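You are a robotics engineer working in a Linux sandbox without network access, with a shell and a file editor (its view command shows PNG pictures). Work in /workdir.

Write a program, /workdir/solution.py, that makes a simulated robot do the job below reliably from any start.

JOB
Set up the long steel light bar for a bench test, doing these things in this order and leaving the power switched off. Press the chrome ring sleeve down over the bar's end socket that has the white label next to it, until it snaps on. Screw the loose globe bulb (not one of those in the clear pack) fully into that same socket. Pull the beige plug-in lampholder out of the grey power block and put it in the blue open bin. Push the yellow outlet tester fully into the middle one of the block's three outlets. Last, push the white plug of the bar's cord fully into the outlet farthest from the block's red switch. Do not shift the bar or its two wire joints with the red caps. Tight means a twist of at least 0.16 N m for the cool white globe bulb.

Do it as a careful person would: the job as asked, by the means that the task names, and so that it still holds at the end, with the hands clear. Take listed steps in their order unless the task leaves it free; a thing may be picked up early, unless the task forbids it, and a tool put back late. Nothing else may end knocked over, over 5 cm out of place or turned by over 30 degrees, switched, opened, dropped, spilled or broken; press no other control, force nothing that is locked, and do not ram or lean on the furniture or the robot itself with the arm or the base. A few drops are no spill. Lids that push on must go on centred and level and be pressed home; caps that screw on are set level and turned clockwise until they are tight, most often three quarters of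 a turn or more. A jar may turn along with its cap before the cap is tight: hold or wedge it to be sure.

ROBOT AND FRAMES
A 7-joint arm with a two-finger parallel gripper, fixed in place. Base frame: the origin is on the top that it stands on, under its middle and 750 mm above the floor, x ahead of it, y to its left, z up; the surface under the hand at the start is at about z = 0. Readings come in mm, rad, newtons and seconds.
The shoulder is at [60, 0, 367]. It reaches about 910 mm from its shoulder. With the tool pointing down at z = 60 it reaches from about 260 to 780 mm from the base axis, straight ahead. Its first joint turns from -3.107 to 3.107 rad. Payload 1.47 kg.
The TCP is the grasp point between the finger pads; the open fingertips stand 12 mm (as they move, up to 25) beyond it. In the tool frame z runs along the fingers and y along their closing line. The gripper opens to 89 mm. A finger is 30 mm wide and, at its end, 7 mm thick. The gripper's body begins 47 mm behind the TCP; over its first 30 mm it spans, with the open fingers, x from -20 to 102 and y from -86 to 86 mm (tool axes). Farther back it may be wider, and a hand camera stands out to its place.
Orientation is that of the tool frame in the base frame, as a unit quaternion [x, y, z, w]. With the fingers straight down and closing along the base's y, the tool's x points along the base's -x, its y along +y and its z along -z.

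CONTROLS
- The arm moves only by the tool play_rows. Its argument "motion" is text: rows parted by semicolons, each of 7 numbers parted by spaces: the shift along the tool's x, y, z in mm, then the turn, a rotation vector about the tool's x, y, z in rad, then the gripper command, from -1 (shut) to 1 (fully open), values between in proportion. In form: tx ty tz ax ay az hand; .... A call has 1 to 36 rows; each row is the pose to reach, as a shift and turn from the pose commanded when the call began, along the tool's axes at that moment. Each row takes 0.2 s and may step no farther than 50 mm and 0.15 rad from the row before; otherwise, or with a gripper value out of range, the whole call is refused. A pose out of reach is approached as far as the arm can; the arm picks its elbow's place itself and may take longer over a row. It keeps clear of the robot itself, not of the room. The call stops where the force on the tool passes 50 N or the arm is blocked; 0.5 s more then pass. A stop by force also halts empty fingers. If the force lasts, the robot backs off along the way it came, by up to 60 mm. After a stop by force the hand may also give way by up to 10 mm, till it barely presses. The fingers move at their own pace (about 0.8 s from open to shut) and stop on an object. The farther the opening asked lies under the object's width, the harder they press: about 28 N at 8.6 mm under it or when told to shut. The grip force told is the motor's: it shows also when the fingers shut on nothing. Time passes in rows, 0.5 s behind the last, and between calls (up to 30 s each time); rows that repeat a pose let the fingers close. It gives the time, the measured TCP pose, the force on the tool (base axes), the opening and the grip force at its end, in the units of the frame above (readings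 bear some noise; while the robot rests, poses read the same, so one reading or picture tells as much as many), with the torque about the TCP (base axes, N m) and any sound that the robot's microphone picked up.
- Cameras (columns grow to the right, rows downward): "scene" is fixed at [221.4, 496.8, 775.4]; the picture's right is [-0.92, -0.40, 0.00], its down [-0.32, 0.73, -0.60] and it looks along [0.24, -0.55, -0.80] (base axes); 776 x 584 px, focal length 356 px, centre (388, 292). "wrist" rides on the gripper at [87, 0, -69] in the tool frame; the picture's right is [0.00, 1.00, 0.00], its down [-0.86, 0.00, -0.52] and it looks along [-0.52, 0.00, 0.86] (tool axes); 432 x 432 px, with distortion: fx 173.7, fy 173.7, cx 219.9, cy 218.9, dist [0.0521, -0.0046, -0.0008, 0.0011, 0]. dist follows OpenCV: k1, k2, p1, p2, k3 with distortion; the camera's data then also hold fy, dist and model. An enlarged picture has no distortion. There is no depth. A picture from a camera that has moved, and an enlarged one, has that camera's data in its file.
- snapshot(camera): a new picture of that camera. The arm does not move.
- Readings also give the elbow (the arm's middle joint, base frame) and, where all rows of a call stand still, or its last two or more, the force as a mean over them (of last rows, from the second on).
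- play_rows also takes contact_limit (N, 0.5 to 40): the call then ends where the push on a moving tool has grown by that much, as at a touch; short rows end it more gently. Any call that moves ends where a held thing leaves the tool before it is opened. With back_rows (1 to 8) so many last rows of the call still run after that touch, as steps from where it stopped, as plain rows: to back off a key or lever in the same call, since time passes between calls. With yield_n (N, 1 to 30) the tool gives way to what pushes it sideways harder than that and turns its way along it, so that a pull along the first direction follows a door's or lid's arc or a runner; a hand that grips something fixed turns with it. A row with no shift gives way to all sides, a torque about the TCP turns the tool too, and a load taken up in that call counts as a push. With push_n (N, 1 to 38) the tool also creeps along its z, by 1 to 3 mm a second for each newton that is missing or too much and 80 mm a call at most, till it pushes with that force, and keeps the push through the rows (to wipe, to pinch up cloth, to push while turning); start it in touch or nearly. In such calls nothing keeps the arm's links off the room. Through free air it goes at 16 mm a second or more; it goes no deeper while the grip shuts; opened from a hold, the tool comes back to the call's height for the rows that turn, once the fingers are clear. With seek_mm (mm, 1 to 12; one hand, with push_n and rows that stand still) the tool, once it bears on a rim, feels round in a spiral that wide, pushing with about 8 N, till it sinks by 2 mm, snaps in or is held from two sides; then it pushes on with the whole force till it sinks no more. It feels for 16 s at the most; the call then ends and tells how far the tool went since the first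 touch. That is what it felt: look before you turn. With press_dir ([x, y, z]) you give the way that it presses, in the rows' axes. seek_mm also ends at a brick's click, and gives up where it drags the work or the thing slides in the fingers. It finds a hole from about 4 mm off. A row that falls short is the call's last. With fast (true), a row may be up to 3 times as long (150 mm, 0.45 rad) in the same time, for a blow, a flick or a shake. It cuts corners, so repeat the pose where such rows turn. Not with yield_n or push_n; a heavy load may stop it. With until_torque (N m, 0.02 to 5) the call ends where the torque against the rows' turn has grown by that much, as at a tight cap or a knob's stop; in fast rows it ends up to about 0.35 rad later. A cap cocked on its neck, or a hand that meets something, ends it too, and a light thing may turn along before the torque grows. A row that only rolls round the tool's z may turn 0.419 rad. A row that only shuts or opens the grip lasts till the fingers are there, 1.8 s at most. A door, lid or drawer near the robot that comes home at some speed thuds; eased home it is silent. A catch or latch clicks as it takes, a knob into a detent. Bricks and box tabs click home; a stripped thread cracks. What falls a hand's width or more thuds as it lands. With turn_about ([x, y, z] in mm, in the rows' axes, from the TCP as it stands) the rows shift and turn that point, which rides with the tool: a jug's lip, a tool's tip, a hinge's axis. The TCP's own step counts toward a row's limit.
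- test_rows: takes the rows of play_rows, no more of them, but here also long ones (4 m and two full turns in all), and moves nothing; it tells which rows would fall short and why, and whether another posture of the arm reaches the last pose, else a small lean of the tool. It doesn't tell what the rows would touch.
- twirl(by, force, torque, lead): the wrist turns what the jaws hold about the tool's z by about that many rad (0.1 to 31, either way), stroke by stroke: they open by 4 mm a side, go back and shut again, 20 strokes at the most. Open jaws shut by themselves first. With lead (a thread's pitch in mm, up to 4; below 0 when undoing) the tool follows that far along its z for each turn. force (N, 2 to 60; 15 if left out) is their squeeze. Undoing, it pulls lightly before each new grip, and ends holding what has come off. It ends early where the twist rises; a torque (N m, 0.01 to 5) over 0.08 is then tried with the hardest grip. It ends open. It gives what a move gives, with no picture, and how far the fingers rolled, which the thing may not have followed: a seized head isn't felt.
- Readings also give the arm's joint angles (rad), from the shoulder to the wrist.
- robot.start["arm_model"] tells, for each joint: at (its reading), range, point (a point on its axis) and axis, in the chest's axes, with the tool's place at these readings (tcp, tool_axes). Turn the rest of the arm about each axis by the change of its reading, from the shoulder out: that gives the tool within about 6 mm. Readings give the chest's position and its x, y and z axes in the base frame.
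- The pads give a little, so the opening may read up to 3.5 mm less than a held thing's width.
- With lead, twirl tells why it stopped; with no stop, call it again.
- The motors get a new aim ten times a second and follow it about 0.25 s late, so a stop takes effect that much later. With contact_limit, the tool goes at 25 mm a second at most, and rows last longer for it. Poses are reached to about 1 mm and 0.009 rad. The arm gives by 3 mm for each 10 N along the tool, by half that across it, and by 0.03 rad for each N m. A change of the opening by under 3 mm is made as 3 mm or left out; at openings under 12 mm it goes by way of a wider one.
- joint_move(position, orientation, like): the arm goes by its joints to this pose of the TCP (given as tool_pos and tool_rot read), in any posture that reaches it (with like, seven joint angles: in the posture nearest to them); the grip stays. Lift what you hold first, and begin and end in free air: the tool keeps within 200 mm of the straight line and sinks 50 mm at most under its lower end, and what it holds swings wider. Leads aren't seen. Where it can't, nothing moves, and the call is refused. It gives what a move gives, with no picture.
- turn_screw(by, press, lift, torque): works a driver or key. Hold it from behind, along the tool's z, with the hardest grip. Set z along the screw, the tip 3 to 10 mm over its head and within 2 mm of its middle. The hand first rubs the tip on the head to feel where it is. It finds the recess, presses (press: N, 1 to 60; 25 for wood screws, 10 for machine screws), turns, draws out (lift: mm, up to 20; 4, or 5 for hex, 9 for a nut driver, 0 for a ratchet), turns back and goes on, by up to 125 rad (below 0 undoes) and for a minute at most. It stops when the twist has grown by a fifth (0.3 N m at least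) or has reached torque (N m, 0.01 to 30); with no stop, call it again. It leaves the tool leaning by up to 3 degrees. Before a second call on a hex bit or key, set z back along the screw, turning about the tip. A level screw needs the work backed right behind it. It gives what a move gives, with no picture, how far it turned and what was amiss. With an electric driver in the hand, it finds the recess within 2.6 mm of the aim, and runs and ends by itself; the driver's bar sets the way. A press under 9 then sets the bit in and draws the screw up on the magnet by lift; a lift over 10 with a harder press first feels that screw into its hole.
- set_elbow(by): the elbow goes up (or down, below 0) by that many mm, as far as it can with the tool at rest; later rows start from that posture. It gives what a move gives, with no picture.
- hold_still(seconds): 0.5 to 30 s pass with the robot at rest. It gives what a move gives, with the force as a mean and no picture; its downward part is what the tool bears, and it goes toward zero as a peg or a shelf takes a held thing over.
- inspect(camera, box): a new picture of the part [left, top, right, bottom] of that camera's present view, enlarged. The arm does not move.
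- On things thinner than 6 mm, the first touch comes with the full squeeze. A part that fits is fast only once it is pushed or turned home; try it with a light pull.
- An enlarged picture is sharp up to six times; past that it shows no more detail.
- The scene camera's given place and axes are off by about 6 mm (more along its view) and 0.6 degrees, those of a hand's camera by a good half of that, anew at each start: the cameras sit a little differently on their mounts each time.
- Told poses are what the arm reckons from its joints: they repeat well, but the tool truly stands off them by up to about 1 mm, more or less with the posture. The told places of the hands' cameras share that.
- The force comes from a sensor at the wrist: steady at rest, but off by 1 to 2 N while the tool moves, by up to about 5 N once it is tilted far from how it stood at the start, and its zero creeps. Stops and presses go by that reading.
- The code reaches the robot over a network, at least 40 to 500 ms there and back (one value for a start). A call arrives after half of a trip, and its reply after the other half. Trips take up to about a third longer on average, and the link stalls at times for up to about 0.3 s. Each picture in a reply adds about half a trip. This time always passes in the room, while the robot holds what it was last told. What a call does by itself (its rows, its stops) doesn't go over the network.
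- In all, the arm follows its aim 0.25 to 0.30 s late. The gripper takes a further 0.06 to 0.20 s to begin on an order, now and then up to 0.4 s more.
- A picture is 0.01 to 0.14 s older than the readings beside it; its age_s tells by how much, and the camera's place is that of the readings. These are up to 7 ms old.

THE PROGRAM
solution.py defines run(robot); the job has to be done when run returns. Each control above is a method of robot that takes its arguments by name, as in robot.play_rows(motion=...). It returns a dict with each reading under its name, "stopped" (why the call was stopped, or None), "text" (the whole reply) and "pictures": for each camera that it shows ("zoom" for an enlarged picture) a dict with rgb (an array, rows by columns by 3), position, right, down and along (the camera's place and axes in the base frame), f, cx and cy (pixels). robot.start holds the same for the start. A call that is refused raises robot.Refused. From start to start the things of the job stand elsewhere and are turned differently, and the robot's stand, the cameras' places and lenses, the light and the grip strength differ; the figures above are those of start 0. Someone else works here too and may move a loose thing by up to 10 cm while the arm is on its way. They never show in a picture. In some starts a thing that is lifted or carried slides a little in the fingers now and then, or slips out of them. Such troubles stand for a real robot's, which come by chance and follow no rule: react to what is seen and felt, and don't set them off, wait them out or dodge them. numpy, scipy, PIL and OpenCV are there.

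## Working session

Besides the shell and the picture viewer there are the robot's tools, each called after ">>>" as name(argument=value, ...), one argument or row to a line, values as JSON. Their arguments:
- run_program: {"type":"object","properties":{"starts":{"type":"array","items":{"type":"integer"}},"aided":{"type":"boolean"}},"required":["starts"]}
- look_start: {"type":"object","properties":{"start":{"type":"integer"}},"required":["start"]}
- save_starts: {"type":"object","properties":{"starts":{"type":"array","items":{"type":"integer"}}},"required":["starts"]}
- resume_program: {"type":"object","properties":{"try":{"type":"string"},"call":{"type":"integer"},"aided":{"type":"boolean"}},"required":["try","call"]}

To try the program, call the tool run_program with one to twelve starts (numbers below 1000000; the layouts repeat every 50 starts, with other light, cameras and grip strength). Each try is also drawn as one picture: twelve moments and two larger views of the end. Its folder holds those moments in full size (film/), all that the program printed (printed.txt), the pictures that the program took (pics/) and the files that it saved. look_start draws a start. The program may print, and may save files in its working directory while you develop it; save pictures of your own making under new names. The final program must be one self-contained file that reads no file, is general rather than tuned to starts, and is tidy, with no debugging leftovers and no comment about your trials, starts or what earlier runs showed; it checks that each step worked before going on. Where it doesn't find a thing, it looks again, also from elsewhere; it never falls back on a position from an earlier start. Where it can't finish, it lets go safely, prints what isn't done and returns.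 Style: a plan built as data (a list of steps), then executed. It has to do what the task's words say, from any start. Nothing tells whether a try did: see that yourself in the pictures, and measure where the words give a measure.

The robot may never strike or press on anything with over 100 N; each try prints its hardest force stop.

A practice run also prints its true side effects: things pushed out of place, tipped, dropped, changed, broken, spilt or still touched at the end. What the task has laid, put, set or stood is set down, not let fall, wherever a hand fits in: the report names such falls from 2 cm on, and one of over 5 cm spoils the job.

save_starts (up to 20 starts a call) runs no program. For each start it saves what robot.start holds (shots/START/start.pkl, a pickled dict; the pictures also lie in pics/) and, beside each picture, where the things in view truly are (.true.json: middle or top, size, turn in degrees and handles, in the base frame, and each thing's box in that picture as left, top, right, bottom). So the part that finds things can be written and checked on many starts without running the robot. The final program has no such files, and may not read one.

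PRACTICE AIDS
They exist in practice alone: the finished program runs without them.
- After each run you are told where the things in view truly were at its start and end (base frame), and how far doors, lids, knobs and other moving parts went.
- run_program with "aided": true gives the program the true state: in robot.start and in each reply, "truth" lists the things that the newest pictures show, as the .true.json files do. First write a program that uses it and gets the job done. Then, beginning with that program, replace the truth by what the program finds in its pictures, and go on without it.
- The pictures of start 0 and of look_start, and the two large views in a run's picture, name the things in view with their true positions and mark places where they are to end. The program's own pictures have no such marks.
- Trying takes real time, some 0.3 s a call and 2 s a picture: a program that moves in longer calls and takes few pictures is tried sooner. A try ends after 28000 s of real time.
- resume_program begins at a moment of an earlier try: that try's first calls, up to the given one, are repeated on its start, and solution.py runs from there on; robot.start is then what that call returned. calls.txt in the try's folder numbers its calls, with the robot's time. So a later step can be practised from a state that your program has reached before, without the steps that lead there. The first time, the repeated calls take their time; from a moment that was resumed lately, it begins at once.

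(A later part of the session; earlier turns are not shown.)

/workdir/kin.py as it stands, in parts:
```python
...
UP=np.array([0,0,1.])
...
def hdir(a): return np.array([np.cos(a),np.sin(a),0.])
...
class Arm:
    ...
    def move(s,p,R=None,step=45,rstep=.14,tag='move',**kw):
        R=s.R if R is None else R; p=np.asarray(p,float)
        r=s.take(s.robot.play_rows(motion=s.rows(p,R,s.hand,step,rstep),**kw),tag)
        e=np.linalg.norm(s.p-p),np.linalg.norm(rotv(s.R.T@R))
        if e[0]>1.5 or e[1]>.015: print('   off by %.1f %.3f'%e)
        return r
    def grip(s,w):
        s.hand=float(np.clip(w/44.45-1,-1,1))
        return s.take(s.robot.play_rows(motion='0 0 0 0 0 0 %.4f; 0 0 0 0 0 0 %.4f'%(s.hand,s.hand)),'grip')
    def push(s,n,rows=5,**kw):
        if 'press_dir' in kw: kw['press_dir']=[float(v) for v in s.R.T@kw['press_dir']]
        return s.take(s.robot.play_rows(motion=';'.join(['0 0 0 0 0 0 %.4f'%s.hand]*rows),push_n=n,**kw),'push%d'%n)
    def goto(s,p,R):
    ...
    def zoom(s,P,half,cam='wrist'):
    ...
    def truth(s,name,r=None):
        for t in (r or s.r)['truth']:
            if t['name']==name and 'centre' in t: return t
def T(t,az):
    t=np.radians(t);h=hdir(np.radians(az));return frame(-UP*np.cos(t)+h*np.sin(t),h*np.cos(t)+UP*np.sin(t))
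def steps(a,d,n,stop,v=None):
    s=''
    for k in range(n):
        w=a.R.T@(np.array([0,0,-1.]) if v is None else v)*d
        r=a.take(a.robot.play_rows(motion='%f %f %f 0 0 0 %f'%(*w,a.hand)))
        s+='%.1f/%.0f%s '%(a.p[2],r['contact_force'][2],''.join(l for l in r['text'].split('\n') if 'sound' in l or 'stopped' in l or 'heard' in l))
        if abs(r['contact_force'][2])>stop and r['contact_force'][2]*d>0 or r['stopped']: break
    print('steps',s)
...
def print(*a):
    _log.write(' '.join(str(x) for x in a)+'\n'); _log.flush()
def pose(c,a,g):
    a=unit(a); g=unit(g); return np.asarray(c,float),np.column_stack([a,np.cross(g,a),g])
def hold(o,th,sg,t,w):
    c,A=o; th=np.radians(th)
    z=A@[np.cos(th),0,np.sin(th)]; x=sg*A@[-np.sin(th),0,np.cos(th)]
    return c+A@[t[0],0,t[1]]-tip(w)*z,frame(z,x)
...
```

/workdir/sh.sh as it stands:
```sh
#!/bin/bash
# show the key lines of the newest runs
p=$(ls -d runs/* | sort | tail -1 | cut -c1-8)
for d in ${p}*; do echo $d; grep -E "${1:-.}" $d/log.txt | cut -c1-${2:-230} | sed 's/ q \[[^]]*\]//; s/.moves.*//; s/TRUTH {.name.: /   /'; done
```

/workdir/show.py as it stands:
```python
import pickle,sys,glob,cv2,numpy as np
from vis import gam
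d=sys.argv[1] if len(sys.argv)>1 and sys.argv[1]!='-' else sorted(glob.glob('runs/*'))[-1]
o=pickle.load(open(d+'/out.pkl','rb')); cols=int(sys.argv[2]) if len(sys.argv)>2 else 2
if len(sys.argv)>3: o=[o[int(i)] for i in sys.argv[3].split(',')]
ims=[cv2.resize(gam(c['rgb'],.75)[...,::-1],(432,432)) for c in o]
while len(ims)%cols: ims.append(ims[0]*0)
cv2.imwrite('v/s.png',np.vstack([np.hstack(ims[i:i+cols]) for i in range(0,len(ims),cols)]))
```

```bash
cd /workdir; ./sh.sh "steps|TRUTH|grip|stopped|goto|refused" 200 | sed 's/ M \[[^]]*\]//; s/\[.mean.*//;s/.stops so far: 1, the hardest at 50 N.//'; python3 show.py - 3
```

```text
runs/021_start50
goto t 213.8 [338.7 -94.3 109.3] F [-0.2, -0.1, -0.3] w 50.0 0.1 []
grip t 214.9 [338.9 -94.5 109.3] F [-0.1, 0.0, -0.1] w 53.2 0.1 
grip t 220.0 [339.4 -94.6  29.1] F [-0.2, 0.0, 0.1] w 32.1 27.8 
   'outlet tester', 'centre': [328.0, -91.0, 73.0], 'yaw': -108.0, 'tilt': 90, 'foot_top_z': [60.0, 87.0]}
goto t 224.2 [419.6  47.9  89.1] F [-0.4, -0.3, -0.3] w 32.1 28.2 []
move t 227.2 [420.8  48.   29.1] F [-0.4, 0.0, 0.4] w 32.1 27.9 [, "stopped in row 6: the forc
grip t 228.7 [420.9  48.   29.1] F [-0.5, 0.0, 0.1] w 52.9 0.1 
   'outlet tester', 'centre': [421.0, 60.0, 14.0], 'yaw': 180.0, 'tilt': 90, 'foot_top_z': [0.0, 27.0]}
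goto t 232.1 [420.2 106.3  85.9] F [-0.5, 0.0, 0.1] w 52.9 0.0 []
grip t 233.2 [420.  106.6  85.8] F [-0.3, 0.1, 0.1] w 52.9 0.1 
grip t 238.2 [419.1  65.1  27.9] F [-0.3, -0.1, 0.5] w 32.1 27.8 
   'outlet tester', 'centre': [420.0, 59.0, 74.0], 'yaw': 180.0, 'tilt': 90, 'foot_top_z': [61.0, 88.0]}
refused [ 0.46  0.34 -0.01  2.38 -0.72  0.83 -0.52] it found no way there; nothing moved
```

View /workdir/v/s.png

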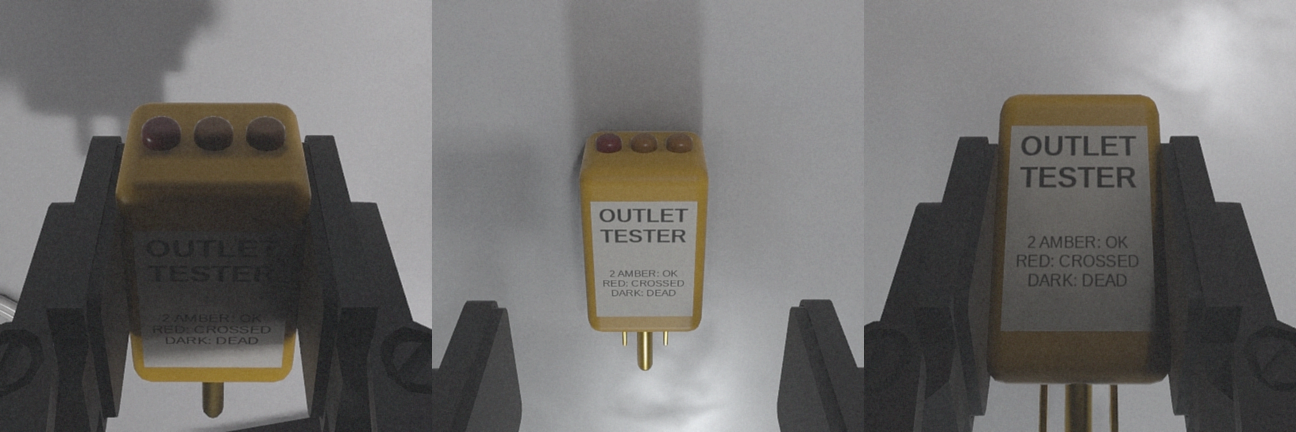

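```bash
cd /workdir; tail -3 runs/021_start50/calls.txt | tr '\n' ';'; cat >> kin.py <<'EOF'
def place(a,p,R,w,back=50):
    a.move(p+[0,0,70],R); a.move(p+[0,0,8],R); a.move(p-[0,0,5],R,step=2,contact_limit=2); a.grip(w+22); a.move(a.p-back*R[:,2]+[0,0,10])
def pick(a,p,R,w,back=50):
    a.move(p-back*R[:,2]+[0,0,30],R); a.grip(w+22); a.move(p-back*R[:,2],R); a.move(p,R,step=10,contact_limit=8); a.grip(0); a.move(p+[0,0,60])
def snapper(a,N,out):
    def snap(P,h=60):
        r=a.zoom(P,h); out.append(r['pictures']['zoom']); t=a.truth(N,r); print('TRUTH',t and {k:v for k,v in t.items() if k not in('size','box')}); pickle.dump(out,open('out.pkl','wb'))
    return snap
X=np.array([1.,0,0]); Y=np.array([0,1.,0])
EOF
cat kin.py > solution.py; cat >> solution.py <<'EOF'
def run(robot):
    a=Arm(robot); N='outlet tester'; out=[]; S=np.array([420,60,0.]); snap=snapper(a,N,out); a.hand=-1
    o=pose(S+[0,0,36],UP,-Y)
    place(a,*hold(o,-147,-1,(-16,1.5),31),31); snap(S+[0,0,30])
    a.move(a.p+[0,0,100])
    pick(a,*hold(o,123,-1,(-16,-1.5),31),31); snap(a.p+a.R[:,2]*15)
EOF
cat > sh.sh <<'EOF'
#!/bin/bash
p=$(ls -d runs/* | sort | tail -1 | cut -c1-8)
for d in ${p}*; do echo $d; grep -E "${1:-.}" $d/log.txt | sed "s/'stops so far: [^']*'//; s/'mean force: [^']*'//; s/ M \[[^]]*\]//; s/; the commanded pose.*//; s/the force on the tool changed by as much as was asked/touch/; s/.moves.*//; s/TRUTH {.name.: /   /" | sed "${3:-s/ q \[[^]]*\]//}" | cut -c1-${2:-230} ; done
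EOF
```

```text
119 238.2 s play_rows;120 239.5 s play_rows;121 239.6 s inspect;
```

>>> resume_program(
  try="021_start50",
  call=121,
  aided=true,
)

```text
start 50: the program ran to its end; ended at 261 s after 14 calls; force stops 0; side effects: outlet tester is still touched; picture: runs/022_start50/film.png
truly, at the start (base frame, mm): fourth lampholder middle [279.0, 203.0, 17.0], turned to 0.0 degrees (shut -2.0, open 2.0); plug-in lampholder middle [240.0, -295.0, 53.0], turned -90.0 degrees; parts bin top [442.0, -271.0, 4.0], turned -6.0 degrees; outlet tester middle [328.0, -91.0, 14.0], turned -107.0 degrees; middle bench outlet middle [240.0, -245.0, 31.0], turned -90.0 degrees; extension cord plug middle [71.0, 320.0, 8.0], turned -91.0 degrees; left bench outlet middle [240.0, -195.0, 31.0], turned -90.0 degrees; test button middle [250.0, -334.0, 42.0], slid to -0.0 (shut 0.0, open 3.0); power block switch middle [240.0, -392.0, 44.0], turned to -12.0 degrees (shut -12.0, open 12.0); reset button middle [230.0, -334.0, 42.0], slid to -0.0 (shut 0.0, open 3.0); dimmer knob middle [240.0, -463.0, 47.0], turned to 135.0 degrees (shut -135.0, open 135.0); parts bin middle [442.0, -271.0, 38.0], turned -6.0 degrees; cross screwdriver middle [345.0, -475.0, 15.0], turned -84.0 degrees; voltage pen middle [335.0, -250.0, 9.0], turned 99.0 degrees; battery cap middle [324.0, -177.0, 10.0], turned 99.0 degrees; pliers middle [183.0, -499.0, 8.0], turned 88.0 degrees
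truly, at the end (base frame, mm): plug-in lampholder middle [443.0, -271.0, 33.0], turned -96.0 degrees; parts bin top [442.0, -271.0, 4.0], turned -6.0 degrees; outlet tester middle [419.0, 59.0, 96.0], turned 180.0 degrees; middle bench outlet middle [240.0, -245.0, 31.0], turned -90.0 degrees; extension cord plug middle [71.0, 320.0, 8.0], turned -91.0 degrees; left bench outlet middle [240.0, -195.0, 31.0], turned -90.0 degrees; mounting crossbar middle [375.0, 209.0, 1.0], turned -111.0 degrees; cool white globe bulb middle [280.0, 202.0, 67.0], turned -7.0 degrees; battery cap middle [324.0, -177.0, 10.0], turned 99.0 degrees; extension cord middle [169.0, 252.0, 5.0]; third lampholder middle [265.0, 346.0, 17.0], turned to -0.0 degrees (shut -2.0, open 2.0); black lead middle [252.0, 361.0, 34.0]; insulation offcut middle [606.0, -188.0, 16.0], turned 108.0 degrees; white lead middle [244.0, 365.0, 30.0]; parts dish middle [590.0, -205.0, 21.0], turned -90.0 degrees; insulation offcut middle [572.0, -220.0, 16.0], turned 108.0 degrees
truly, parts that move: fourth lampholder turns from -2 (shut) to 2 (open) degrees: 0 at the start, 0 to 0 on the way, 0 at the end; test button slides from 0 (shut) to 3 (open) mm: -0 at the start, -0 to -0 on the way, -0 at the end; power block switch turns from -12 (shut) to 12 (open) degrees: -12 at the start, -12 to -12 on the way, -12 at the end; reset button slides from 0 (shut) to 3 (open) mm: -0 at the start, -0 to -0 on the way, -0 at the end; dimmer knob turns from -135 (shut) to 135 (open) degrees: 135 at the start, 135 to 135 on the way, 135 at the end; voltage pen button slides from 0 (shut) to 2 (open) mm: -0 at the start, -0 to -0 on the way, -0 at the end; third lampholder turns from -2 (shut) to 2 (open) degrees: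 -0 at the start, -0 to -0 on the way, -0 at the end
```

```bash
cd /workdir; ./sh.sh . 200 s/x/x/; python3 show.py - 2
```

```text
runs/022_start50
move t 243.1 [420.3  45.7 110.4] F [-0.2, -0.2, -0.7] w 32.1 28.2 q [-0.37  0.24  0.26  2.53  0.91  0.68  0.64] []
move t 244.2 [419.8  43.9  49. ] F [-0.3, 0.1, -0.6] w 32.1 27.8 q [-0.42  0.46  0.31  2.48  1.    0.52  0.49] []
move t 246.1 [419.5  44.8  41.2] F [-0.2, -0.1, 0.3] w 32.1 28.0 q [-0.42  0.49  0.32  2.46  1.01  0.5   0.47] [, "stopped in row 6: touch
   off by 5.6 0.006
grip t 247.6 [419.5  44.8  41.1] F [-0.3, -0.2, -0.3] w 52.9 0.1 q [-0.42  0.49  0.32  2.46  1.01  0.5   0.47] [, ]
move t 248.7 [419.9  17.7  93.1] F [-0.3, -0.2, 0.0] w 52.9 0.0 q [-0.43  0.3   0.24  2.5   0.87  0.66  0.6 ] []
   'outlet tester', 'centre': [420.0, 57.0, 36.0], 'yaw': 180.0, 'tilt': 178, 'foot_top_z': [0.0, 72.0]}
move t 250.2 [419.   17.8 192.8] F [-0.5, 0.0, -0.6] w 52.9 0.1 q [-0.44 -0.01  0.21  2.52  0.73  0.92  0.81] []
move t 253.2 [421.4 124.4  91.1] F [-1.5, 0.1, 0.2] w 52.9 0.1 q [ 0.35  0.74  0.4   1.98 -0.91  1.49  2.93] []
   off by 1.5 0.005
grip t 254.3 [420.9 123.9  91.4] F [-0.4, 0.1, 0.3] w 52.9 0.2 q [ 0.35  0.74  0.4   1.98 -0.91  1.48  2.93] [, ]
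move t 255.2 [420.6 124.3  60. ] F [-0.4, 0.2, 0.2] w 52.9 0.0 q [ 0.37  0.82  0.37  1.95 -0.93  1.45  2.96] []
move t 257.9 [419.6  81.8  33.6] F [-0.3, 0.1, 0.3] w 52.9 0.0 q [ 0.31  0.84  0.33  2.02 -1.01  1.36  3.  ] []
grip t 259.3 [419.8  82.1  33.7] F [-0.1, 0.0, 0.5] w 32.1 27.5 q [ 0.31  0.84  0.33  2.02 -1.01  1.36  3.  ] [, ]
move t 260.6 [419.5  82.4  93.8] F [0.0, 0.2, -0.2] w 32.1 27.8 q [ 0.29  0.67  0.37  2.1  -0.95  1.41  2.92] []
   'outlet tester', 'centre': [419.0, 58.0, 96.0], 'yaw': 180.0, 'tilt': 180, 'foot_top_z': [60.0, 132.0]}
```

View /workdir/v/s.png

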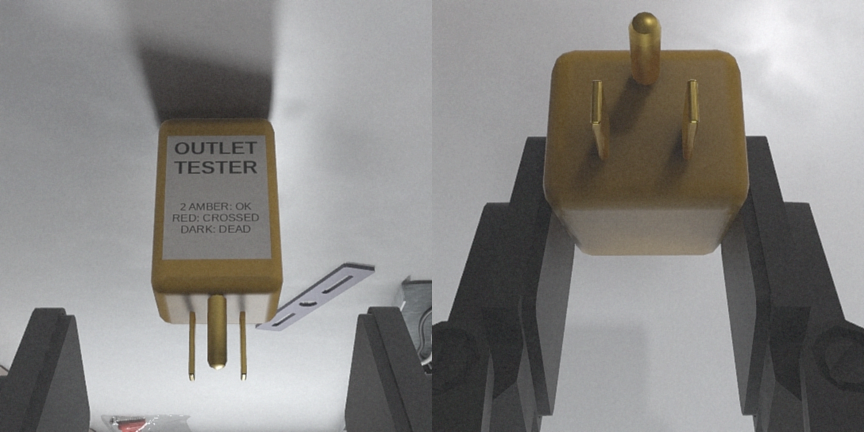

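```bash
cd /workdir; tail -1 runs/022_start50/calls.txt | tr '\n' ';'; cat kin.py > solution.py; cat >> solution.py <<'EOF'
def run(robot):
    a=Arm(robot); N='outlet tester'; out=[]; S=np.array([420,60,0.]); snap=snapper(a,N,out); a.hand=-1
    o=pose(S+[0,0,13.5],-Y,-UP)
    place(a,*hold(o,123,-1,(-16,-1.5),31),31); snap(S)
    a.move(a.p+[0,0,100])
    G=(33,-1,(-4,-1.5),31)
    pick(a,*hold(o,*G),31); snap(a.p+a.R[:,2]*15)
    a.move(a.p+[0,0,120])
    O=np.array([240,-245,40.])
    p,R=hold(pose(O+[0,0,36],-UP,-X),*G)
    a.goto(p+[0,0,100],R)
    a.move(p+[0,0,10],R); snap(O,50)
    a.move(p+[0,0,3],R); snap(O,50)
    steps(a,1,32,35); snap(O,50)
EOF
```

```text
135 260.7 s inspect;
```

>>> resume_program(
  try="022_start50",
  call=135,
  aided=true,
)

```text
start 50: the program ran to its end; ended at 318 s after 53 calls; force stops 0; side effects: none; picture: runs/023_start50/film.png
truly, at the start (base frame, mm): fourth lampholder middle [279.0, 203.0, 17.0], turned to 0.0 degrees (shut -2.0, open 2.0); plug-in lampholder middle [240.0, -295.0, 53.0], turned -90.0 degrees; parts bin top [442.0, -271.0, 4.0], turned -6.0 degrees; outlet tester middle [328.0, -91.0, 14.0], turned -107.0 degrees; middle bench outlet middle [240.0, -245.0, 31.0], turned -90.0 degrees; extension cord plug middle [71.0, 320.0, 8.0], turned -91.0 degrees; left bench outlet middle [240.0, -195.0, 31.0], turned -90.0 degrees; test button middle [250.0, -334.0, 42.0], slid to -0.0 (shut 0.0, open 3.0); power block switch middle [240.0, -392.0, 44.0], turned to -12.0 degrees (shut -12.0, open 12.0); reset button middle [230.0, -334.0, 42.0], slid to -0.0 (shut 0.0, open 3.0); dimmer knob middle [240.0, -463.0, 47.0], turned to 135.0 degrees (shut -135.0, open 135.0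); parts bin middle [442.0, -271.0, 38.0], turned -6.0 degrees; cross screwdriver middle [345.0, -475.0, 15.0], turned -84.0 degrees; voltage pen middle [335.0, -250.0, 9.0], turned 99.0 degrees; battery cap middle [324.0, -177.0, 10.0], turned 99.0 degrees; pliers middle [183.0, -499.0, 8.0], turned 88.0 degrees
truly, at the end (base frame, mm): plug-in lampholder middle [443.0, -271.0, 33.0], turned -96.0 degrees; parts bin top [442.0, -271.0, 4.0], turned -6.0 degrees; outlet tester middle [495.0, 24.0, 14.0], turned -179.0 degrees; middle bench outlet middle [240.0, -245.0, 31.0], turned -90.0 degrees; extension cord plug middle [71.0, 320.0, 8.0], turned -91.0 degrees; left bench outlet middle [240.0, -195.0, 31.0], turned -90.0 degrees; test button middle [250.0, -334.0, 42.0], slid to -0.0 (shut 0.0, open 3.0); reset button middle [230.0, -334.0, 42.0], slid to -0.0 (shut 0.0, open 3.0); voltage pen button middle [338.0, -264.0, 20.0], slid to -0.0 (shut 0.0, open 2.0); voltage pen middle [335.0, -250.0, 9.0], turned 99.0 degrees; battery cap middle [324.0, -177.0, 10.0], turned 99.0 degrees; power block switch middle [240.0, -392.0, 44.0], turned to -12.0 degrees (shut -12.0, open 12.0); parts bin middle [442.0, -271.0, 38.0], turned -6.0 degrees; dimmer knob middle [240.0, -463.0, 47.0], turned to 135.0 degrees (shut -135.0, open 135.0); pliers middle [183.0, -499.0, 8.0], turned 88.0 degrees; insulating tape middle [250.0, -572.0, 10.0], turned -90.0 degrees
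truly, parts that move: fourth lampholder turns from -2 (shut) to 2 (open) degrees: 0 at the start, 0 to 0 on the way, 0 at the end; test button slides from 0 (shut) to 3 (open) mm: -0 at the start, -0 to -0 on the way, -0 at the end; power block switch turns from -12 (shut) to 12 (open) degrees: -12 at the start, -12 to -12 on the way, -12 at the end; reset button slides from 0 (shut) to 3 (open) mm: -0 at the start, -0 to -0 on the way, -0 at the end; dimmer knob turns from -135 (shut) to 135 (open) degrees: 135 at the start, 135 to 135 on the way, 135 at the end; third lampholder turns from -2 (shut) to 2 (open) degrees: -0 at the start, -0 to -0 on the way, -0 at the end; voltage pen button slides from 0 (shut) to 2 (open) mm: -0 at the start, -0 to -0 on the way, -0 at the end
```

```bash
cd /workdir; ./sh.sh . 400 s/x/x/; python3 show.py - 3
```

```text
runs/023_start50
move t 263.9 [420.2  62.4 105.6] F [0.0, -0.2, -0.7] w 32.1 28.2 q [-1.29  0.59  1.11  2.61  0.12  0.39  1.23] []
move t 264.9 [420.   62.3  43.2] F [-0.3, -0.3, -0.5] w 32.1 27.8 q [-1.05  0.74  0.84  2.56  0.06  0.23  1.2 ] []
move t 266.8 [420.4  62.4  37.1] F [-0.3, -0.1, 0.1] w 32.1 28.2 q [-1.03  0.76  0.82  2.54  0.05  0.22  1.19] [, "stopped in row 6: touch
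   off by 6.5 0.006
grip t 268.2 [420.4  62.4  37.1] F [0.0, -0.1, -0.1] w 52.9 0.1 q [-1.03  0.76  0.82  2.54  0.05  0.22  1.19] [, ]
move t 269.3 [419.2  35.6  88.8] F [-0.2, -0.4, -0.1] w 52.9 0.0 q [-1.26  0.6   1.01  2.58  0.11  0.4   1.16] []
   'outlet tester', 'centre': [421.0, 60.0, 14.0], 'yaw': -180.0, 'tilt': 90, 'foot_top_z': [0.0, 27.0]}
move t 270.9 [419.5  35.3 188.7] F [-0.5, 0.1, -0.3] w 52.9 0.0 q [-1.8   0.4   1.61  2.58  0.25  0.7   1.2 ] []
move t 274.0 [420.9 126.2  86.7] F [0.1, 0.2, 0.5] w 52.9 0.0 q [-1.61 -0.98  2.3   2.04 -0.03  1.08  2.3 ] []
grip t 275.1 [420.7 126.5  86.6] F [-0.1, -0.3, 0.6] w 52.9 0.0 q [-1.61 -0.98  2.3   2.05 -0.03  1.08  2.3 ] [, ]
move t 275.9 [420.  126.1  54.3] F [-0.3, 0.2, 0.3] w 52.9 0.1 q [-1.65 -1.05  2.36  2.01 -0.02  1.05  2.33] []
move t 278.6 [419.6  85.1  29.3] F [-0.3, -0.1, 0.4] w 52.9 0.0 q [-1.69 -1.1   2.37  2.08  0.01  0.92  2.3 ] []
grip t 280.4 [419.6  85.1  29.4] F [-0.3, -0.1, 0.3] w 0.0 20.5 q [-1.69 -1.1   2.37  2.08  0.01  0.92  2.3 ] [, ]
move t 281.7 [419.5  84.7  89. ] F [-0.2, -0.1, 0.3] w 0.0 21.2 q [-1.61 -0.95  2.27  2.16 -0.06  0.99  2.28] []
   'outlet tester', 'centre': [495.0, 24.0, 14.0], 'yaw': -179.0, 'tilt': 90, 'foot_top_z': [0.0, 27.0]}
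move t 283.2 [419.4  84.8 208.6] F [-0.4, 0.1, 0.3] w 0.0 20.7 q [-1.41 -0.69  2.    2.22 -0.22  1.19  2.22] []
goto t 287.2 [ 254.8 -245.1  200.5] F [-0.1, -0.1, 0.2] w 0.0 21.0 q [-0.79  0.04  0.12  2.4  -0.38  1.2  -0.43] []
   wanted [ 254.88 -245.    200.61] [-0.66  0.04 -0.01  2.4  -0.37  1.2  -0.44] rot err 0.0028
move t 288.2 [ 254.7 -244.4  111.2] F [0.2, -0.1, 0.0] w 0.0 20.9 q [-0.78  0.28  0.09  2.42 -0.46  0.97 -0.31] []
   'outlet tester', 'centre': [495.0, 24.0, 14.0], 'yaw': -179.0, 'tilt': 90, 'foot_top_z': [0.0, 27.0]}
move t 289.3 [ 255.2 -244.9  103.3] F [-0.2, -0.2, 0.2] w 0.0 21.0 q [-0.78  0.3   0.09  2.42 -0.47  0.94 -0.3 ] []
   'outlet tester', 'centre': [495.0, 24.0, 14.0], 'yaw': -179.0, 'tilt': 90, 'foot_top_z': [0.0, 27.0]}
steps 102.1/0 101.2/0 100.2/-0 99.0/0 99.2/-0 98.1/0 97.2/0 96.0/0 94.9/0 93.9/0 93.0/0 92.1/0 90.9/0 90.0/0 89.0/0 88.0/0 88.1/0 87.0/0 85.8/0 84.4/0 83.8/0 82.5/0 81.6/-0 80.5/0 79.7/0 78.5/0 78.6/0 77.7/0 76.6/-0 75.5/0 74.5/0 73.3/0 
   'outlet tester', 'centre': [495.0, 24.0, 14.0], 'yaw': -179.0, 'tilt': 90, 'foot_top_z': [0.0, 27.0]}
```

View /workdir/v/s.png

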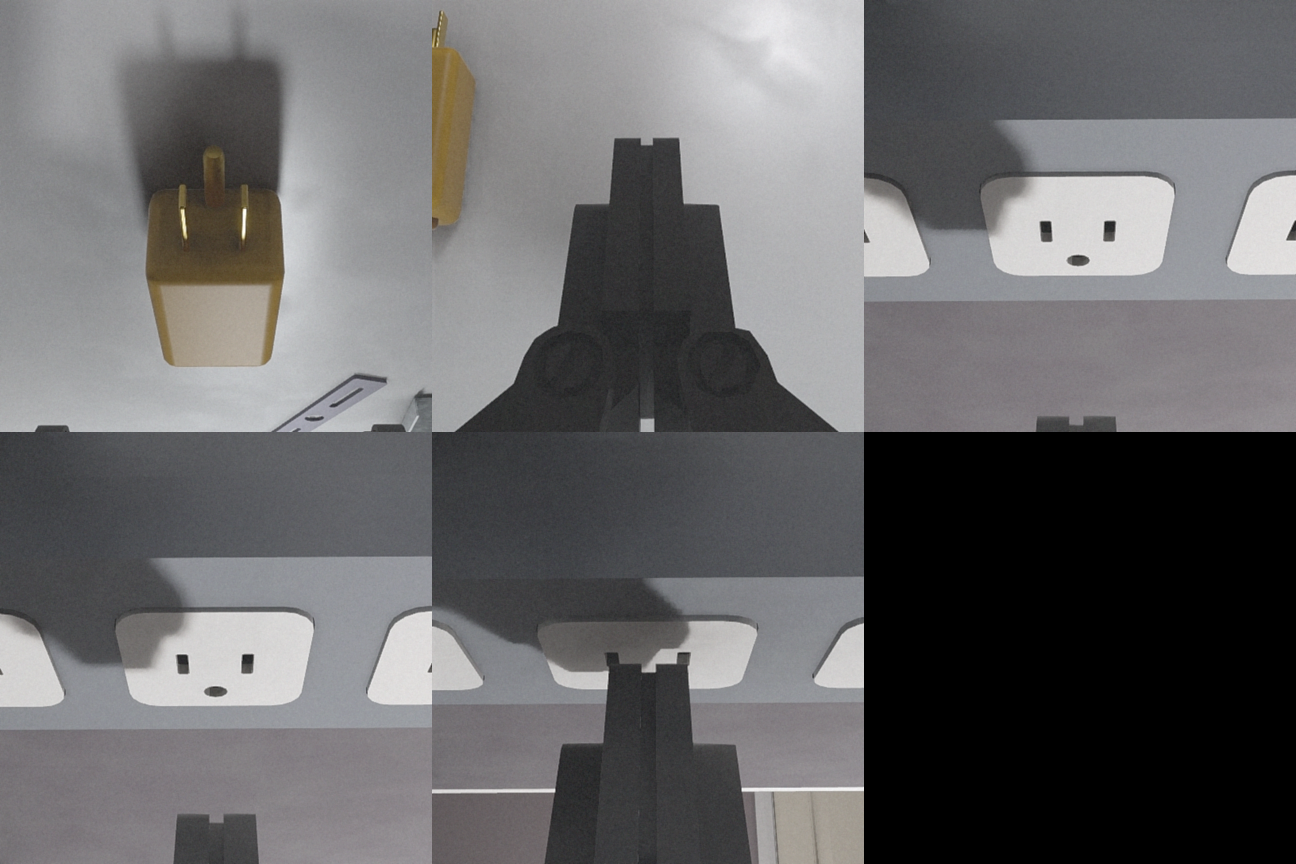

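```bash
cd /workdir; sed -n '148,151p' runs/023_start50/calls.txt | tr '\n' ';'; cat kin.py > solution.py; cat >> solution.py <<'EOF'
def run(robot):
    a=Arm(robot); N='outlet tester'; out=[]; S=np.array([495,24,0.]); snap=snapper(a,N,out); a.hand=-1
    o=pose(S+[0,0,13.5],hdir(np.radians(-89)),-UP)
    G=(33,-1,(-4,-1.5),31)
    pick(a,*hold(o,*G),31); snap(a.p+a.R[:,2]*15)
    a.move(a.p+[0,0,120])
    O=np.array([240,-245,40.])
    p,R=hold(pose(O+[0,0,36],-UP,-X),*G)
    a.goto(p+[0,0,100],R)
    a.move(p+[0,0,10],R); snap(O,50)
    a.move(p+[0,0,3],R); snap(O,50)
    steps(a,1,32,35); snap(O,50)
EOF
```

```text
148 281.7 s play_rows;149 281.8 s inspect;150 283.2 s play_rows;151 287.2 s joint_move;
```

>>> resume_program(
  try="023_start50",
  call=149,
  aided=true,
)

```text
start 50: the program ran to its end; ended at 315 s after 31 calls; force stops 0; side effects: outlet tester is still touched; picture: runs/024_start50/film.png
truly, at the start (base frame, mm): fourth lampholder middle [279.0, 203.0, 17.0], turned to 0.0 degrees (shut -2.0, open 2.0); plug-in lampholder middle [240.0, -295.0, 53.0], turned -90.0 degrees; parts bin top [442.0, -271.0, 4.0], turned -6.0 degrees; outlet tester middle [328.0, -91.0, 14.0], turned -107.0 degrees; middle bench outlet middle [240.0, -245.0, 31.0], turned -90.0 degrees; extension cord plug middle [71.0, 320.0, 8.0], turned -91.0 degrees; left bench outlet middle [240.0, -195.0, 31.0], turned -90.0 degrees; test button middle [250.0, -334.0, 42.0], slid to -0.0 (shut 0.0, open 3.0); power block switch middle [240.0, -392.0, 44.0], turned to -12.0 degrees (shut -12.0, open 12.0); reset button middle [230.0, -334.0, 42.0], slid to -0.0 (shut 0.0, open 3.0); dimmer knob middle [240.0, -463.0, 47.0], turned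 to 135.0 degrees (shut -135.0, open 135.0); parts bin middle [442.0, -271.0, 38.0], turned -6.0 degrees; cross screwdriver middle [345.0, -475.0, 15.0], turned -84.0 degrees; voltage pen middle [335.0, -250.0, 9.0], turned 99.0 degrees; battery cap middle [324.0, -177.0, 10.0], turned 99.0 degrees; pliers middle [183.0, -499.0, 8.0], turned 88.0 degrees
truly, at the end (base frame, mm): plug-in lampholder middle [443.0, -271.0, 33.0], turned -96.0 degrees; parts bin top [442.0, -271.0, 4.0], turned -6.0 degrees; outlet tester middle [242.0, -245.0, 76.0], turned -90.0 degrees; middle bench outlet middle [240.0, -245.0, 31.0], turned -90.0 degrees; extension cord plug middle [71.0, 320.0, 8.0], turned -91.0 degrees; left bench outlet middle [240.0, -195.0, 31.0], turned -90.0 degrees; test button middle [250.0, -334.0, 42.0], slid to -0.0 (shut 0.0, open 3.0); reset button middle [230.0, -334.0, 42.0], slid to -0.0 (shut 0.0, open 3.0); voltage pen button middle [338.0, -264.0, 20.0], slid to -0.0 (shut 0.0, open 2.0); voltage pen middle [335.0, -250.0, 9.0], turned 99.0 degrees; battery cap middle [324.0, -177.0, 10.0], turned 99.0 degrees; power block switch middle [240.0, -392.0, 44.0], turned to -12.0 degrees (shut -12.0, open 12.0); parts bin middle [442.0, -271.0, 38.0], turned -6.0 degrees; dimmer knob middle [240.0, -463.0, 47.0], turned to 135.0 degrees (shut -135.0, open 135.0); pliers middle [183.0, -499.0, 8.0], turned 88.0 degrees; insulating tape middle [250.0, -572.0, 10.0], turned -90.0 degrees
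truly, parts that move: fourth lampholder turns from -2 (shut) to 2 (open) degrees: 0 at the start, 0 to 0 on the way, 0 at the end; test button slides from 0 (shut) to 3 (open) mm: -0 at the start, -0 to -0 on the way, -0 at the end; power block switch turns from -12 (shut) to 12 (open) degrees: -12 at the start, -12 to -12 on the way, -12 at the end; reset button slides from 0 (shut) to 3 (open) mm: -0 at the start, -0 to -0 on the way, -0 at the end; dimmer knob turns from -135 (shut) to 135 (open) degrees: 135 at the start, 135 to 135 on the way, 135 at the end; third lampholder turns from -2 (shut) to 2 (open) degrees: -0 at the start, -0 to -0 on the way, -0 at the end; voltage pen button slides from 0 (shut) to 2 (open) mm: -0 at the start, -0 to -0 on the way, -0 at the end
```

```bash
cd /workdir; ./sh.sh "TRUTH|steps|goto|grip" 400 s/x/x/; python3 show.py - 2
```

```text
runs/024_start50
grip t 284.6 [494.1  91.   85.5] F [-0.5, -0.1, 0.6] w 53.2 0.0 q [-1.78 -1.06  2.29  1.92 -0.08  1.02  2.2 ] [, ]
grip t 289.9 [494.7  48.5  28.5] F [-0.3, -0.1, 0.9] w 32.1 27.8 q [-1.87 -1.18  2.34  1.94 -0.04  0.87  2.21] [, ]
   'outlet tester', 'centre': [495.0, 24.0, 74.0], 'yaw': -179.0, 'tilt': 90, 'foot_top_z': [60.0, 87.0]}
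goto t 296.9 [ 254.8 -245.1  200.9] F [0.0, -0.2, -0.2] w 32.1 27.8 q [-0.72  0.04  0.05  2.4  -0.37  1.19 -0.44] []
   'outlet tester', 'centre': [239.0, -245.0, 87.0], 'yaw': -90.0, 'tilt': 0, 'foot_top_z': [51.0, 122.0]}
   'outlet tester', 'centre': [240.0, -245.0, 80.0], 'yaw': -90.0, 'tilt': 1, 'foot_top_z': [44.0, 116.0]}
steps 102.5/-0 101.5/-0 100.5/-0 100.0/2 100.0/3 100.0/6 99.9/10 99.9/12 99.8/15 99.8/15 99.3/20 99.3/20 99.3/23 99.2/26 99.1/30 99.1/33 98.8/35 
   'outlet tester', 'centre': [242.0, -245.0, 76.0], 'yaw': -90.0, 'tilt': 2, 'foot_top_z': [39.0, 112.0]}
```

View /workdir/v/s.png

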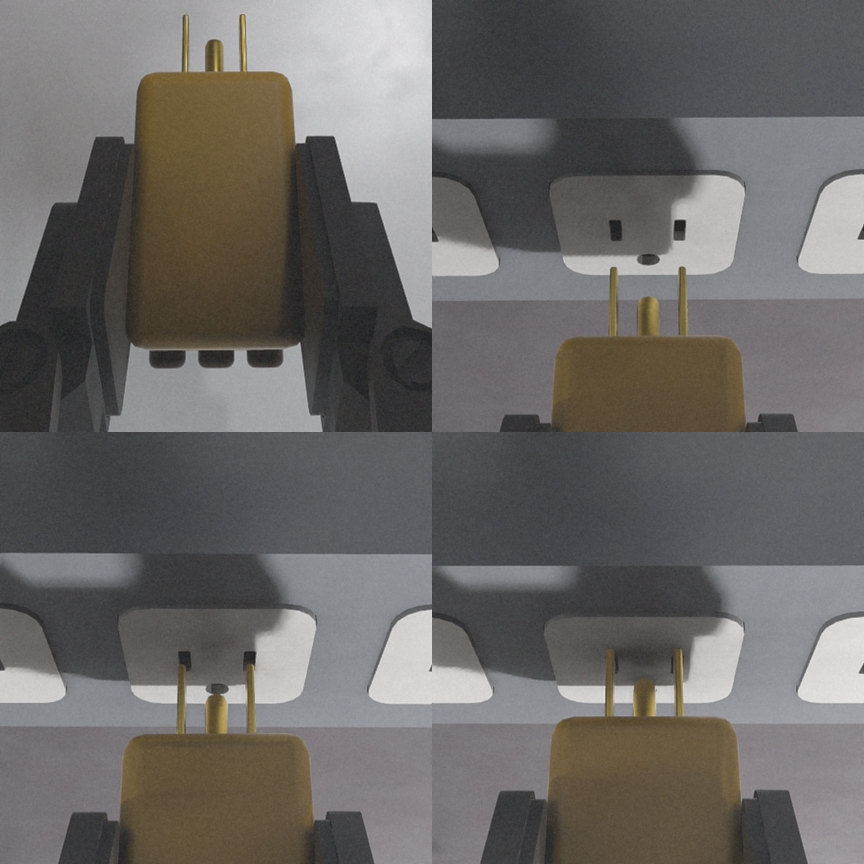

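```bash
cd /workdir; sed -n '158,164p' runs/024_start50/calls.txt | tr '\n' ';'; cp runs/024_start50/out.pkl v/tester_ins.pkl; cat kin.py > solution.py; cat >> solution.py <<'EOF'
def run(robot):
    a=Arm(robot); N='outlet tester'; out=[]; snap=snapper(a,N,out); a.hand=-1
    O=np.array([240,-245,40.])
    a.move(a.p-[0,0,8],step=1,contact_limit=2)
    a.push(10,rows=3,seek_mm=5,press_dir=-UP); snap(O,50)
    steps(a,1,24,35); snap(O,50)
EOF
```

```text
158 296.9 s joint_move;159 298.1 s play_rows;160 298.3 s inspect;161 299.2 s play_rows;162 299.5 s inspect;163 300.5 s play_rows;164 301.4 s play_rows;
```

>>> resume_program(
  try="024_start50",
  call=162,
  aided=true,
)

```text
start 50: the program ran to its end; ended at 327 s after 26 calls; force stops 0; side effects: outlet tester is still touched; picture: runs/025_start50/film.png
truly, at the start (base frame, mm): fourth lampholder middle [279.0, 203.0, 17.0], turned to 0.0 degrees (shut -2.0, open 2.0); plug-in lampholder middle [240.0, -295.0, 53.0], turned -90.0 degrees; parts bin top [442.0, -271.0, 4.0], turned -6.0 degrees; outlet tester middle [328.0, -91.0, 14.0], turned -107.0 degrees; middle bench outlet middle [240.0, -245.0, 31.0], turned -90.0 degrees; extension cord plug middle [71.0, 320.0, 8.0], turned -91.0 degrees; left bench outlet middle [240.0, -195.0, 31.0], turned -90.0 degrees; test button middle [250.0, -334.0, 42.0], slid to -0.0 (shut 0.0, open 3.0); power block switch middle [240.0, -392.0, 44.0], turned to -12.0 degrees (shut -12.0, open 12.0); reset button middle [230.0, -334.0, 42.0], slid to -0.0 (shut 0.0, open 3.0); dimmer knob middle [240.0, -463.0, 47.0], turned to 135.0 degrees (shut -135.0, open 135.0); parts bin middle [442.0, -271.0, 38.0], turned -6.0 degrees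; cross screwdriver middle [345.0, -475.0, 15.0], turned -84.0 degrees; voltage pen middle [335.0, -250.0, 9.0], turned 99.0 degrees; battery cap middle [324.0, -177.0, 10.0], turned 99.0 degrees; pliers middle [183.0, -499.0, 8.0], turned 88.0 degrees
truly, at the end (base frame, mm): plug-in lampholder middle [443.0, -271.0, 33.0], turned -96.0 degrees; parts bin top [442.0, -271.0, 4.0], turned -6.0 degrees; outlet tester middle [238.0, -245.0, 60.0], turned -90.0 degrees; middle bench outlet middle [240.0, -245.0, 31.0], turned -90.0 degrees; extension cord plug middle [71.0, 320.0, 8.0], turned -91.0 degrees; left bench outlet middle [240.0, -195.0, 31.0], turned -90.0 degrees; test button middle [250.0, -334.0, 42.0], slid to -0.0 (shut 0.0, open 3.0); reset button middle [230.0, -334.0, 42.0], slid to -0.0 (shut 0.0, open 3.0); voltage pen button middle [338.0, -264.0, 20.0], slid to -0.0 (shut 0.0, open 2.0); voltage pen middle [335.0, -250.0, 9.0], turned 99.0 degrees; battery cap middle [324.0, -177.0, 10.0], turned 99.0 degrees; power block switch middle [240.0, -392.0, 44.0], turned to -12.0 degrees (shut -12.0, open 12.0); parts bin middle [442.0, -271.0, 38.0], turned -6.0 degrees; dimmer knob middle [240.0, -463.0, 47.0], turned to 135.0 degrees (shut -135.0, open 135.0); pliers middle [183.0, -499.0, 8.0], turned 88.0 degrees; insulating tape middle [250.0, -572.0, 10.0], turned -90.0 degrees
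truly, parts that move: fourth lampholder turns from -2 (shut) to 2 (open) degrees: 0 at the start, 0 to 0 on the way, 0 at the end; test button slides from 0 (shut) to 3 (open) mm: -0 at the start, -0 to -0 on the way, -0 at the end; power block switch turns from -12 (shut) to 12 (open) degrees: -12 at the start, -12 to -12 on the way, -12 at the end; reset button slides from 0 (shut) to 3 (open) mm: -0 at the start, -0 to -0 on the way, -0 at the end; dimmer knob turns from -135 (shut) to 135 (open) degrees: 135 at the start, 135 to 135 on the way, 135 at the end; third lampholder turns from -2 (shut) to 2 (open) degrees: -0 at the start, -0 to -0 on the way, -0 at the end; voltage pen button slides from 0 (shut) to 2 (open) mm: -0 at the start, -0 to -0 on the way, -0 at the end
```

```bash
cd /workdir; ./sh.sh . 500; python3 show.py - 2
```

```text
runs/025_start50
move t 301.4 [ 254.5 -244.7   99.8] F [-0.1, 0.2, 0.2] w 32.1 27.8 [, "stopped in row 6: touch
   off by 4.1 0.002
push10 t 307.1 [ 251.6 -244.1   94.3] F [-0.3, 0.0, 1.2] w 32.1 27.8 [, 'the tool went since the first touch: [-3.6, 0.8, -5.5]', , 'stopped in row 3: it sank and bears again, or is held from two sides
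   'outlet tester', 'centre': [236.0, -245.0, 70.0], 'yaw': -90.0, 'tilt': 1, 'foot_top_z': [34.0, 106.0]}
steps 94.2/3 94.2/7 94.1/10 91.9/6 90.7/6 90.4/6 89.7/9 89.4/12 89.4/12 89.0/15 88.7/18 88.7/19 88.2/21 87.9/24 87.4/27 87.3/29 87.0/31 83.3/23heard: snap 83.2/26 83.2/29 83.2/33 83.1/36 
   'outlet tester', 'centre': [238.0, -245.0, 60.0], 'yaw': -90.0, 'tilt': 2, 'foot_top_z': [24.0, 96.0]}
```

```bash
cd /workdir; tail -1 runs/025_start50/calls.txt | tr '\n' ';'; cat kin.py > solution.py; cat >> solution.py <<'EOF'
def run(robot):
    a=Arm(robot); N='extension cord plug'; out=[]; snap=snapper(a,N,out); a.hand=-1
    def scene():
        r=robot.inspect(camera='scene',box=[330,230,640,560]); out.append(r['pictures']['zoom']); pickle.dump(out,open('out.pkl','wb'))
        print('TRUTH',[(t['name'],t['centre']) for t in r['truth'] if any(k in t['name'] for k in('nut','splice','plug','light bar')) and 'lamph' not in t['name']])
    a.move(a.p+[0,0,2]); a.grip(50); a.move(a.p-60*a.R[:,2]); a.move(a.p+[0,0,120])
    a.goto([350,0,300],T(0,30)); a.goto([200,300,300],T(0,60)); scene()
    o=pose([71,320,7.5],hdir(np.radians(-1)),UP)
    G=(-90,1,(0,-5),23)
    p,R=hold(o,*G)
    a.goto(p+[0,0,80],R); a.grip(36); snap([71,320,8],45)
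    a.move(p,step=10,contact_limit=8); a.grip(0); a.move(p+[0,0,100],step=20); snap(a.p+a.R[:,2]*15,45); scene()
    a.move(p+[60,0,280],step=20); scene()
    a.move([250,200,330],step=25); scene()
    S=np.array([400,40,0.])
    p,R=hold(pose(S+[0,0,7.5],-Y,UP),*G)
    a.move(p+[0,0,200],R,step=25); scene()
    place(a,p,R,23); snap(S,50); scene()
EOF
```

```text
188 326.7 s inspect;
```

>>> resume_program(
  try="025_start50",
  call=188,
  aided=true,
)

```text
start 50: the program ran to its end; ended at 365 s after 28 calls; force stops 0; side effects: none; picture: runs/026_start50/film.png
truly, at the start (base frame, mm): fourth lampholder middle [279.0, 203.0, 17.0], turned to 0.0 degrees (shut -2.0, open 2.0); plug-in lampholder middle [240.0, -295.0, 53.0], turned -90.0 degrees; parts bin top [442.0, -271.0, 4.0], turned -6.0 degrees; outlet tester middle [328.0, -91.0, 14.0], turned -107.0 degrees; middle bench outlet middle [240.0, -245.0, 31.0], turned -90.0 degrees; extension cord plug middle [71.0, 320.0, 8.0], turned -91.0 degrees; left bench outlet middle [240.0, -195.0, 31.0], turned -90.0 degrees; test button middle [250.0, -334.0, 42.0], slid to -0.0 (shut 0.0, open 3.0); power block switch middle [240.0, -392.0, 44.0], turned to -12.0 degrees (shut -12.0, open 12.0); reset button middle [230.0, -334.0, 42.0], slid to -0.0 (shut 0.0, open 3.0); dimmer knob middle [240.0, -463.0, 47.0], turned to 135.0 degrees (shut -135.0, open 135.0); parts bin middle [442.0, -271.0, 38.0], turned -6.0 degrees; cross screwdriver middle [345.0, -475.0, 15.0], turned -84.0 degrees; voltage pen middle [335.0, -250.0, 9.0], turned 99.0 degrees; battery cap middle [324.0, -177.0, 10.0], turned 99.0 degrees; pliers middle [183.0, -499.0, 8.0], turned 88.0 degrees
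truly, at the end (base frame, mm): fourth lampholder middle [280.0, 202.0, 17.0], turned to -0.2 degrees (shut -2.0, open 2.0); outlet tester middle [238.0, -245.0, 60.0], turned -90.0 degrees; middle bench outlet middle [240.0, -245.0, 31.0], turned -90.0 degrees; extension cord plug middle [398.0, 37.0, 11.0], turned -174.0 degrees; left bench outlet middle [240.0, -195.0, 31.0], turned -90.0 degrees; mounting crossbar middle [375.0, 209.0, 1.0], turned -111.0 degrees; cool white globe bulb middle [280.0, 202.0, 67.0], turned -7.0 degrees; chrome socket sleeve middle [280.0, 202.0, 33.0], turned -92.0 degrees; extension cord middle [249.0, 188.0, 9.0]; battery cap middle [324.0, -177.0, 10.0], turned 99.0 degrees; voltage pen middle [335.0, -250.0, 9.0], turned 99.0 degrees; parts bin middle [442.0, -271.0, 38.0], turned -6.0 degrees; parts dish middle [590.0, -205.0, 21.0], turned -90.0 degrees; split cord end middle [188.0, 269.0, 2.0], turned -97.0 degrees; third lampholder middle [265.0, 346.0, 17.0], turned to -0.0 degrees (shut -2.0, open 2.0); black lead middle [245.0, 352.0, 37.0]
truly, parts that move: fourth lampholder turns from -2 (shut) to 2 (open) degrees: 0 at the start, -0.2 to 0 on the way, -0.2 at the end; test button slides from 0 (shut) to 3 (open) mm: -0 at the start, -0 to -0 on the way, -0 at the end; power block switch turns from -12 (shut) to 12 (open) degrees: -12 at the start, -12 to -12 on the way, -12 at the end; reset button slides from 0 (shut) to 3 (open) mm: -0 at the start, -0 to -0 on the way, -0 at the end; dimmer knob turns from -135 (shut) to 135 (open) degrees: 135 at the start, 135 to 135 on the way, 135 at the end; voltage pen button slides from 0 (shut) to 2 (open) mm: -0 at the start, -0 to -0 on the way, -0 at the end; third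 lampholder turns from -2 (shut) to 2 (open) degrees: -0 at the start, -0 to -0 on the way, -0 at the end
```

```bash
cd /workdir; ./sh.sh . 330; python3 show.py - 3
```

```text
runs/026_start50
move t 327.7 [ 253.5 -244.8   82.8] F [-5.1, 4.1, 29.7] w 32.1 28.4 []
   off by 2.0 0.000
grip t 329.6 [ 253.4 -244.7   82.8] F [-0.2, -0.1, 0.2] w 50.0 0.0 [, ]
move t 330.8 [ 286.  -243.4  124.5] F [0.0, -0.1, -0.2] w 50.0 0.0 []
   off by 7.9 0.019
move t 332.1 [ 285.6 -242.6  243.7] F [0.0, -0.4, 0.3] w 50.0 0.0 []
goto t 333.7 [350.2   0.5 300.4] F [-0.3, -0.4, 0.4] w 50.0 0.0 []
   wanted [350.   0. 300.] [-0.   -0.61  0.    2.66  0.    1.09 -0.52] rot err 0.0063
goto t 336.0 [200.  300.3 300.8] F [-0.2, -0.1, 0.2] w 50.0 0.1 []
   wanted [200. 300. 300.] [ 1.13 -0.45 -0.    2.55 -0.    1.04  0.09] rot err 0.0040
TRUTH [('extension cord plug', [71.0, 320.0, 8.0]), ('white wire splice', [173.0, 385.0, 7.0])]
goto t 338.8 [ 71.1 319.5 107.6] F [-0.3, -0.1, 0.4] w 50.0 0.1 []
   wanted [ 71.  320.  107.4] [ 1.54  0.05  0.    2.79 -0.    0.31  1.55] rot err 0.0047
grip t 340.3 [ 71.2 319.5 107.6] F [-0.1, -0.2, 0.3] w 35.9 0.0 [, ]
   'extension cord plug', 'centre': [71.0, 320.0, 8.0], 'yaw': -91.0, 'tilt': 92, 'foot_top_z': [0.0, 16.0]}
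move t 344.7 [ 71.  320.   29.4] F [0.5, -0.1, 1.8] w 35.9 0.2 [, "stopped in row 9: touch
   off by 2.0 0.002
grip t 346.2 [ 71.  320.3  29.9] F [-0.1, 1.0, 1.9] w 23.2 28.1 [, ]
move t 348.7 [ 70.5 320.8 126.4] F [0.0, 0.0, -0.5] w 23.2 27.6 []
   'extension cord plug', 'centre': [69.0, 321.0, 104.0], 'yaw': -91.0, 'tilt': 94, 'foot_top_z': [95.0, 114.0]}
TRUTH [('extension cord plug', [69.0, 321.0, 104.0]), ('wire nut', [150.0, 384.0, 39.0]), ('white wire splice', [156.0, 375.0, 37.0]), ('wire nut', [179.0, 418.0, 7.0]), ('black wire splice', [188.0, 412.0, 7.0])]
move t 351.8 [131.8 320.5 307.4] F [0.0, -0.3, -0.5] w 23.2 27.8 []
TRUTH [('extension cord plug', [130.0, 320.0, 286.0]), ('white wire splice', [174.0, 380.0, 13.0]), ('wire nut', [169.0, 389.0, 12.0]), ('wire nut', [172.0, 406.0, 9.0])]
move t 354.1 [250.5 200.4 330. ] F [0.1, 0.1, -0.6] w 23.2 27.8 []
TRUTH [('extension cord plug', [249.0, 200.0, 308.0])]
move t 357.4 [400.6  40.2 227.9] F [-0.5, 0.2, -0.2] w 23.2 28.1 []
TRUTH [('extension cord plug', [401.0, 42.0, 206.0])]
move t 358.9 [400.5  39.7  97.7] F [-0.2, 0.0, 0.3] w 23.2 28.0 []
move t 360.0 [400.5  40.4  36.1] F [-0.4, -0.3, 0.3] w 23.2 27.8 []
move t 361.7 [400.1  40.9  30.1] F [-0.4, -0.5, 0.7] w 23.2 27.9 [, "stopped in row 5: touch
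   off by 7.8 0.002
grip t 363.1 [400.1  40.9  30.1] F [-0.4, -0.4, 0.6] w 44.8 0.0 [, ]
move t 364.2 [398.9  40.4  90. ] F [-0.4, -0.1, 0.1] w 44.8 0.2 []
   'extension cord plug', 'centre': [398.0, 37.0, 11.0], 'yaw': -174.0, 'tilt': 89, 'foot_top_z': [0.0, 21.0]}
TRUTH [('extension cord plug', [398.0, 37.0, 11.0])]
```

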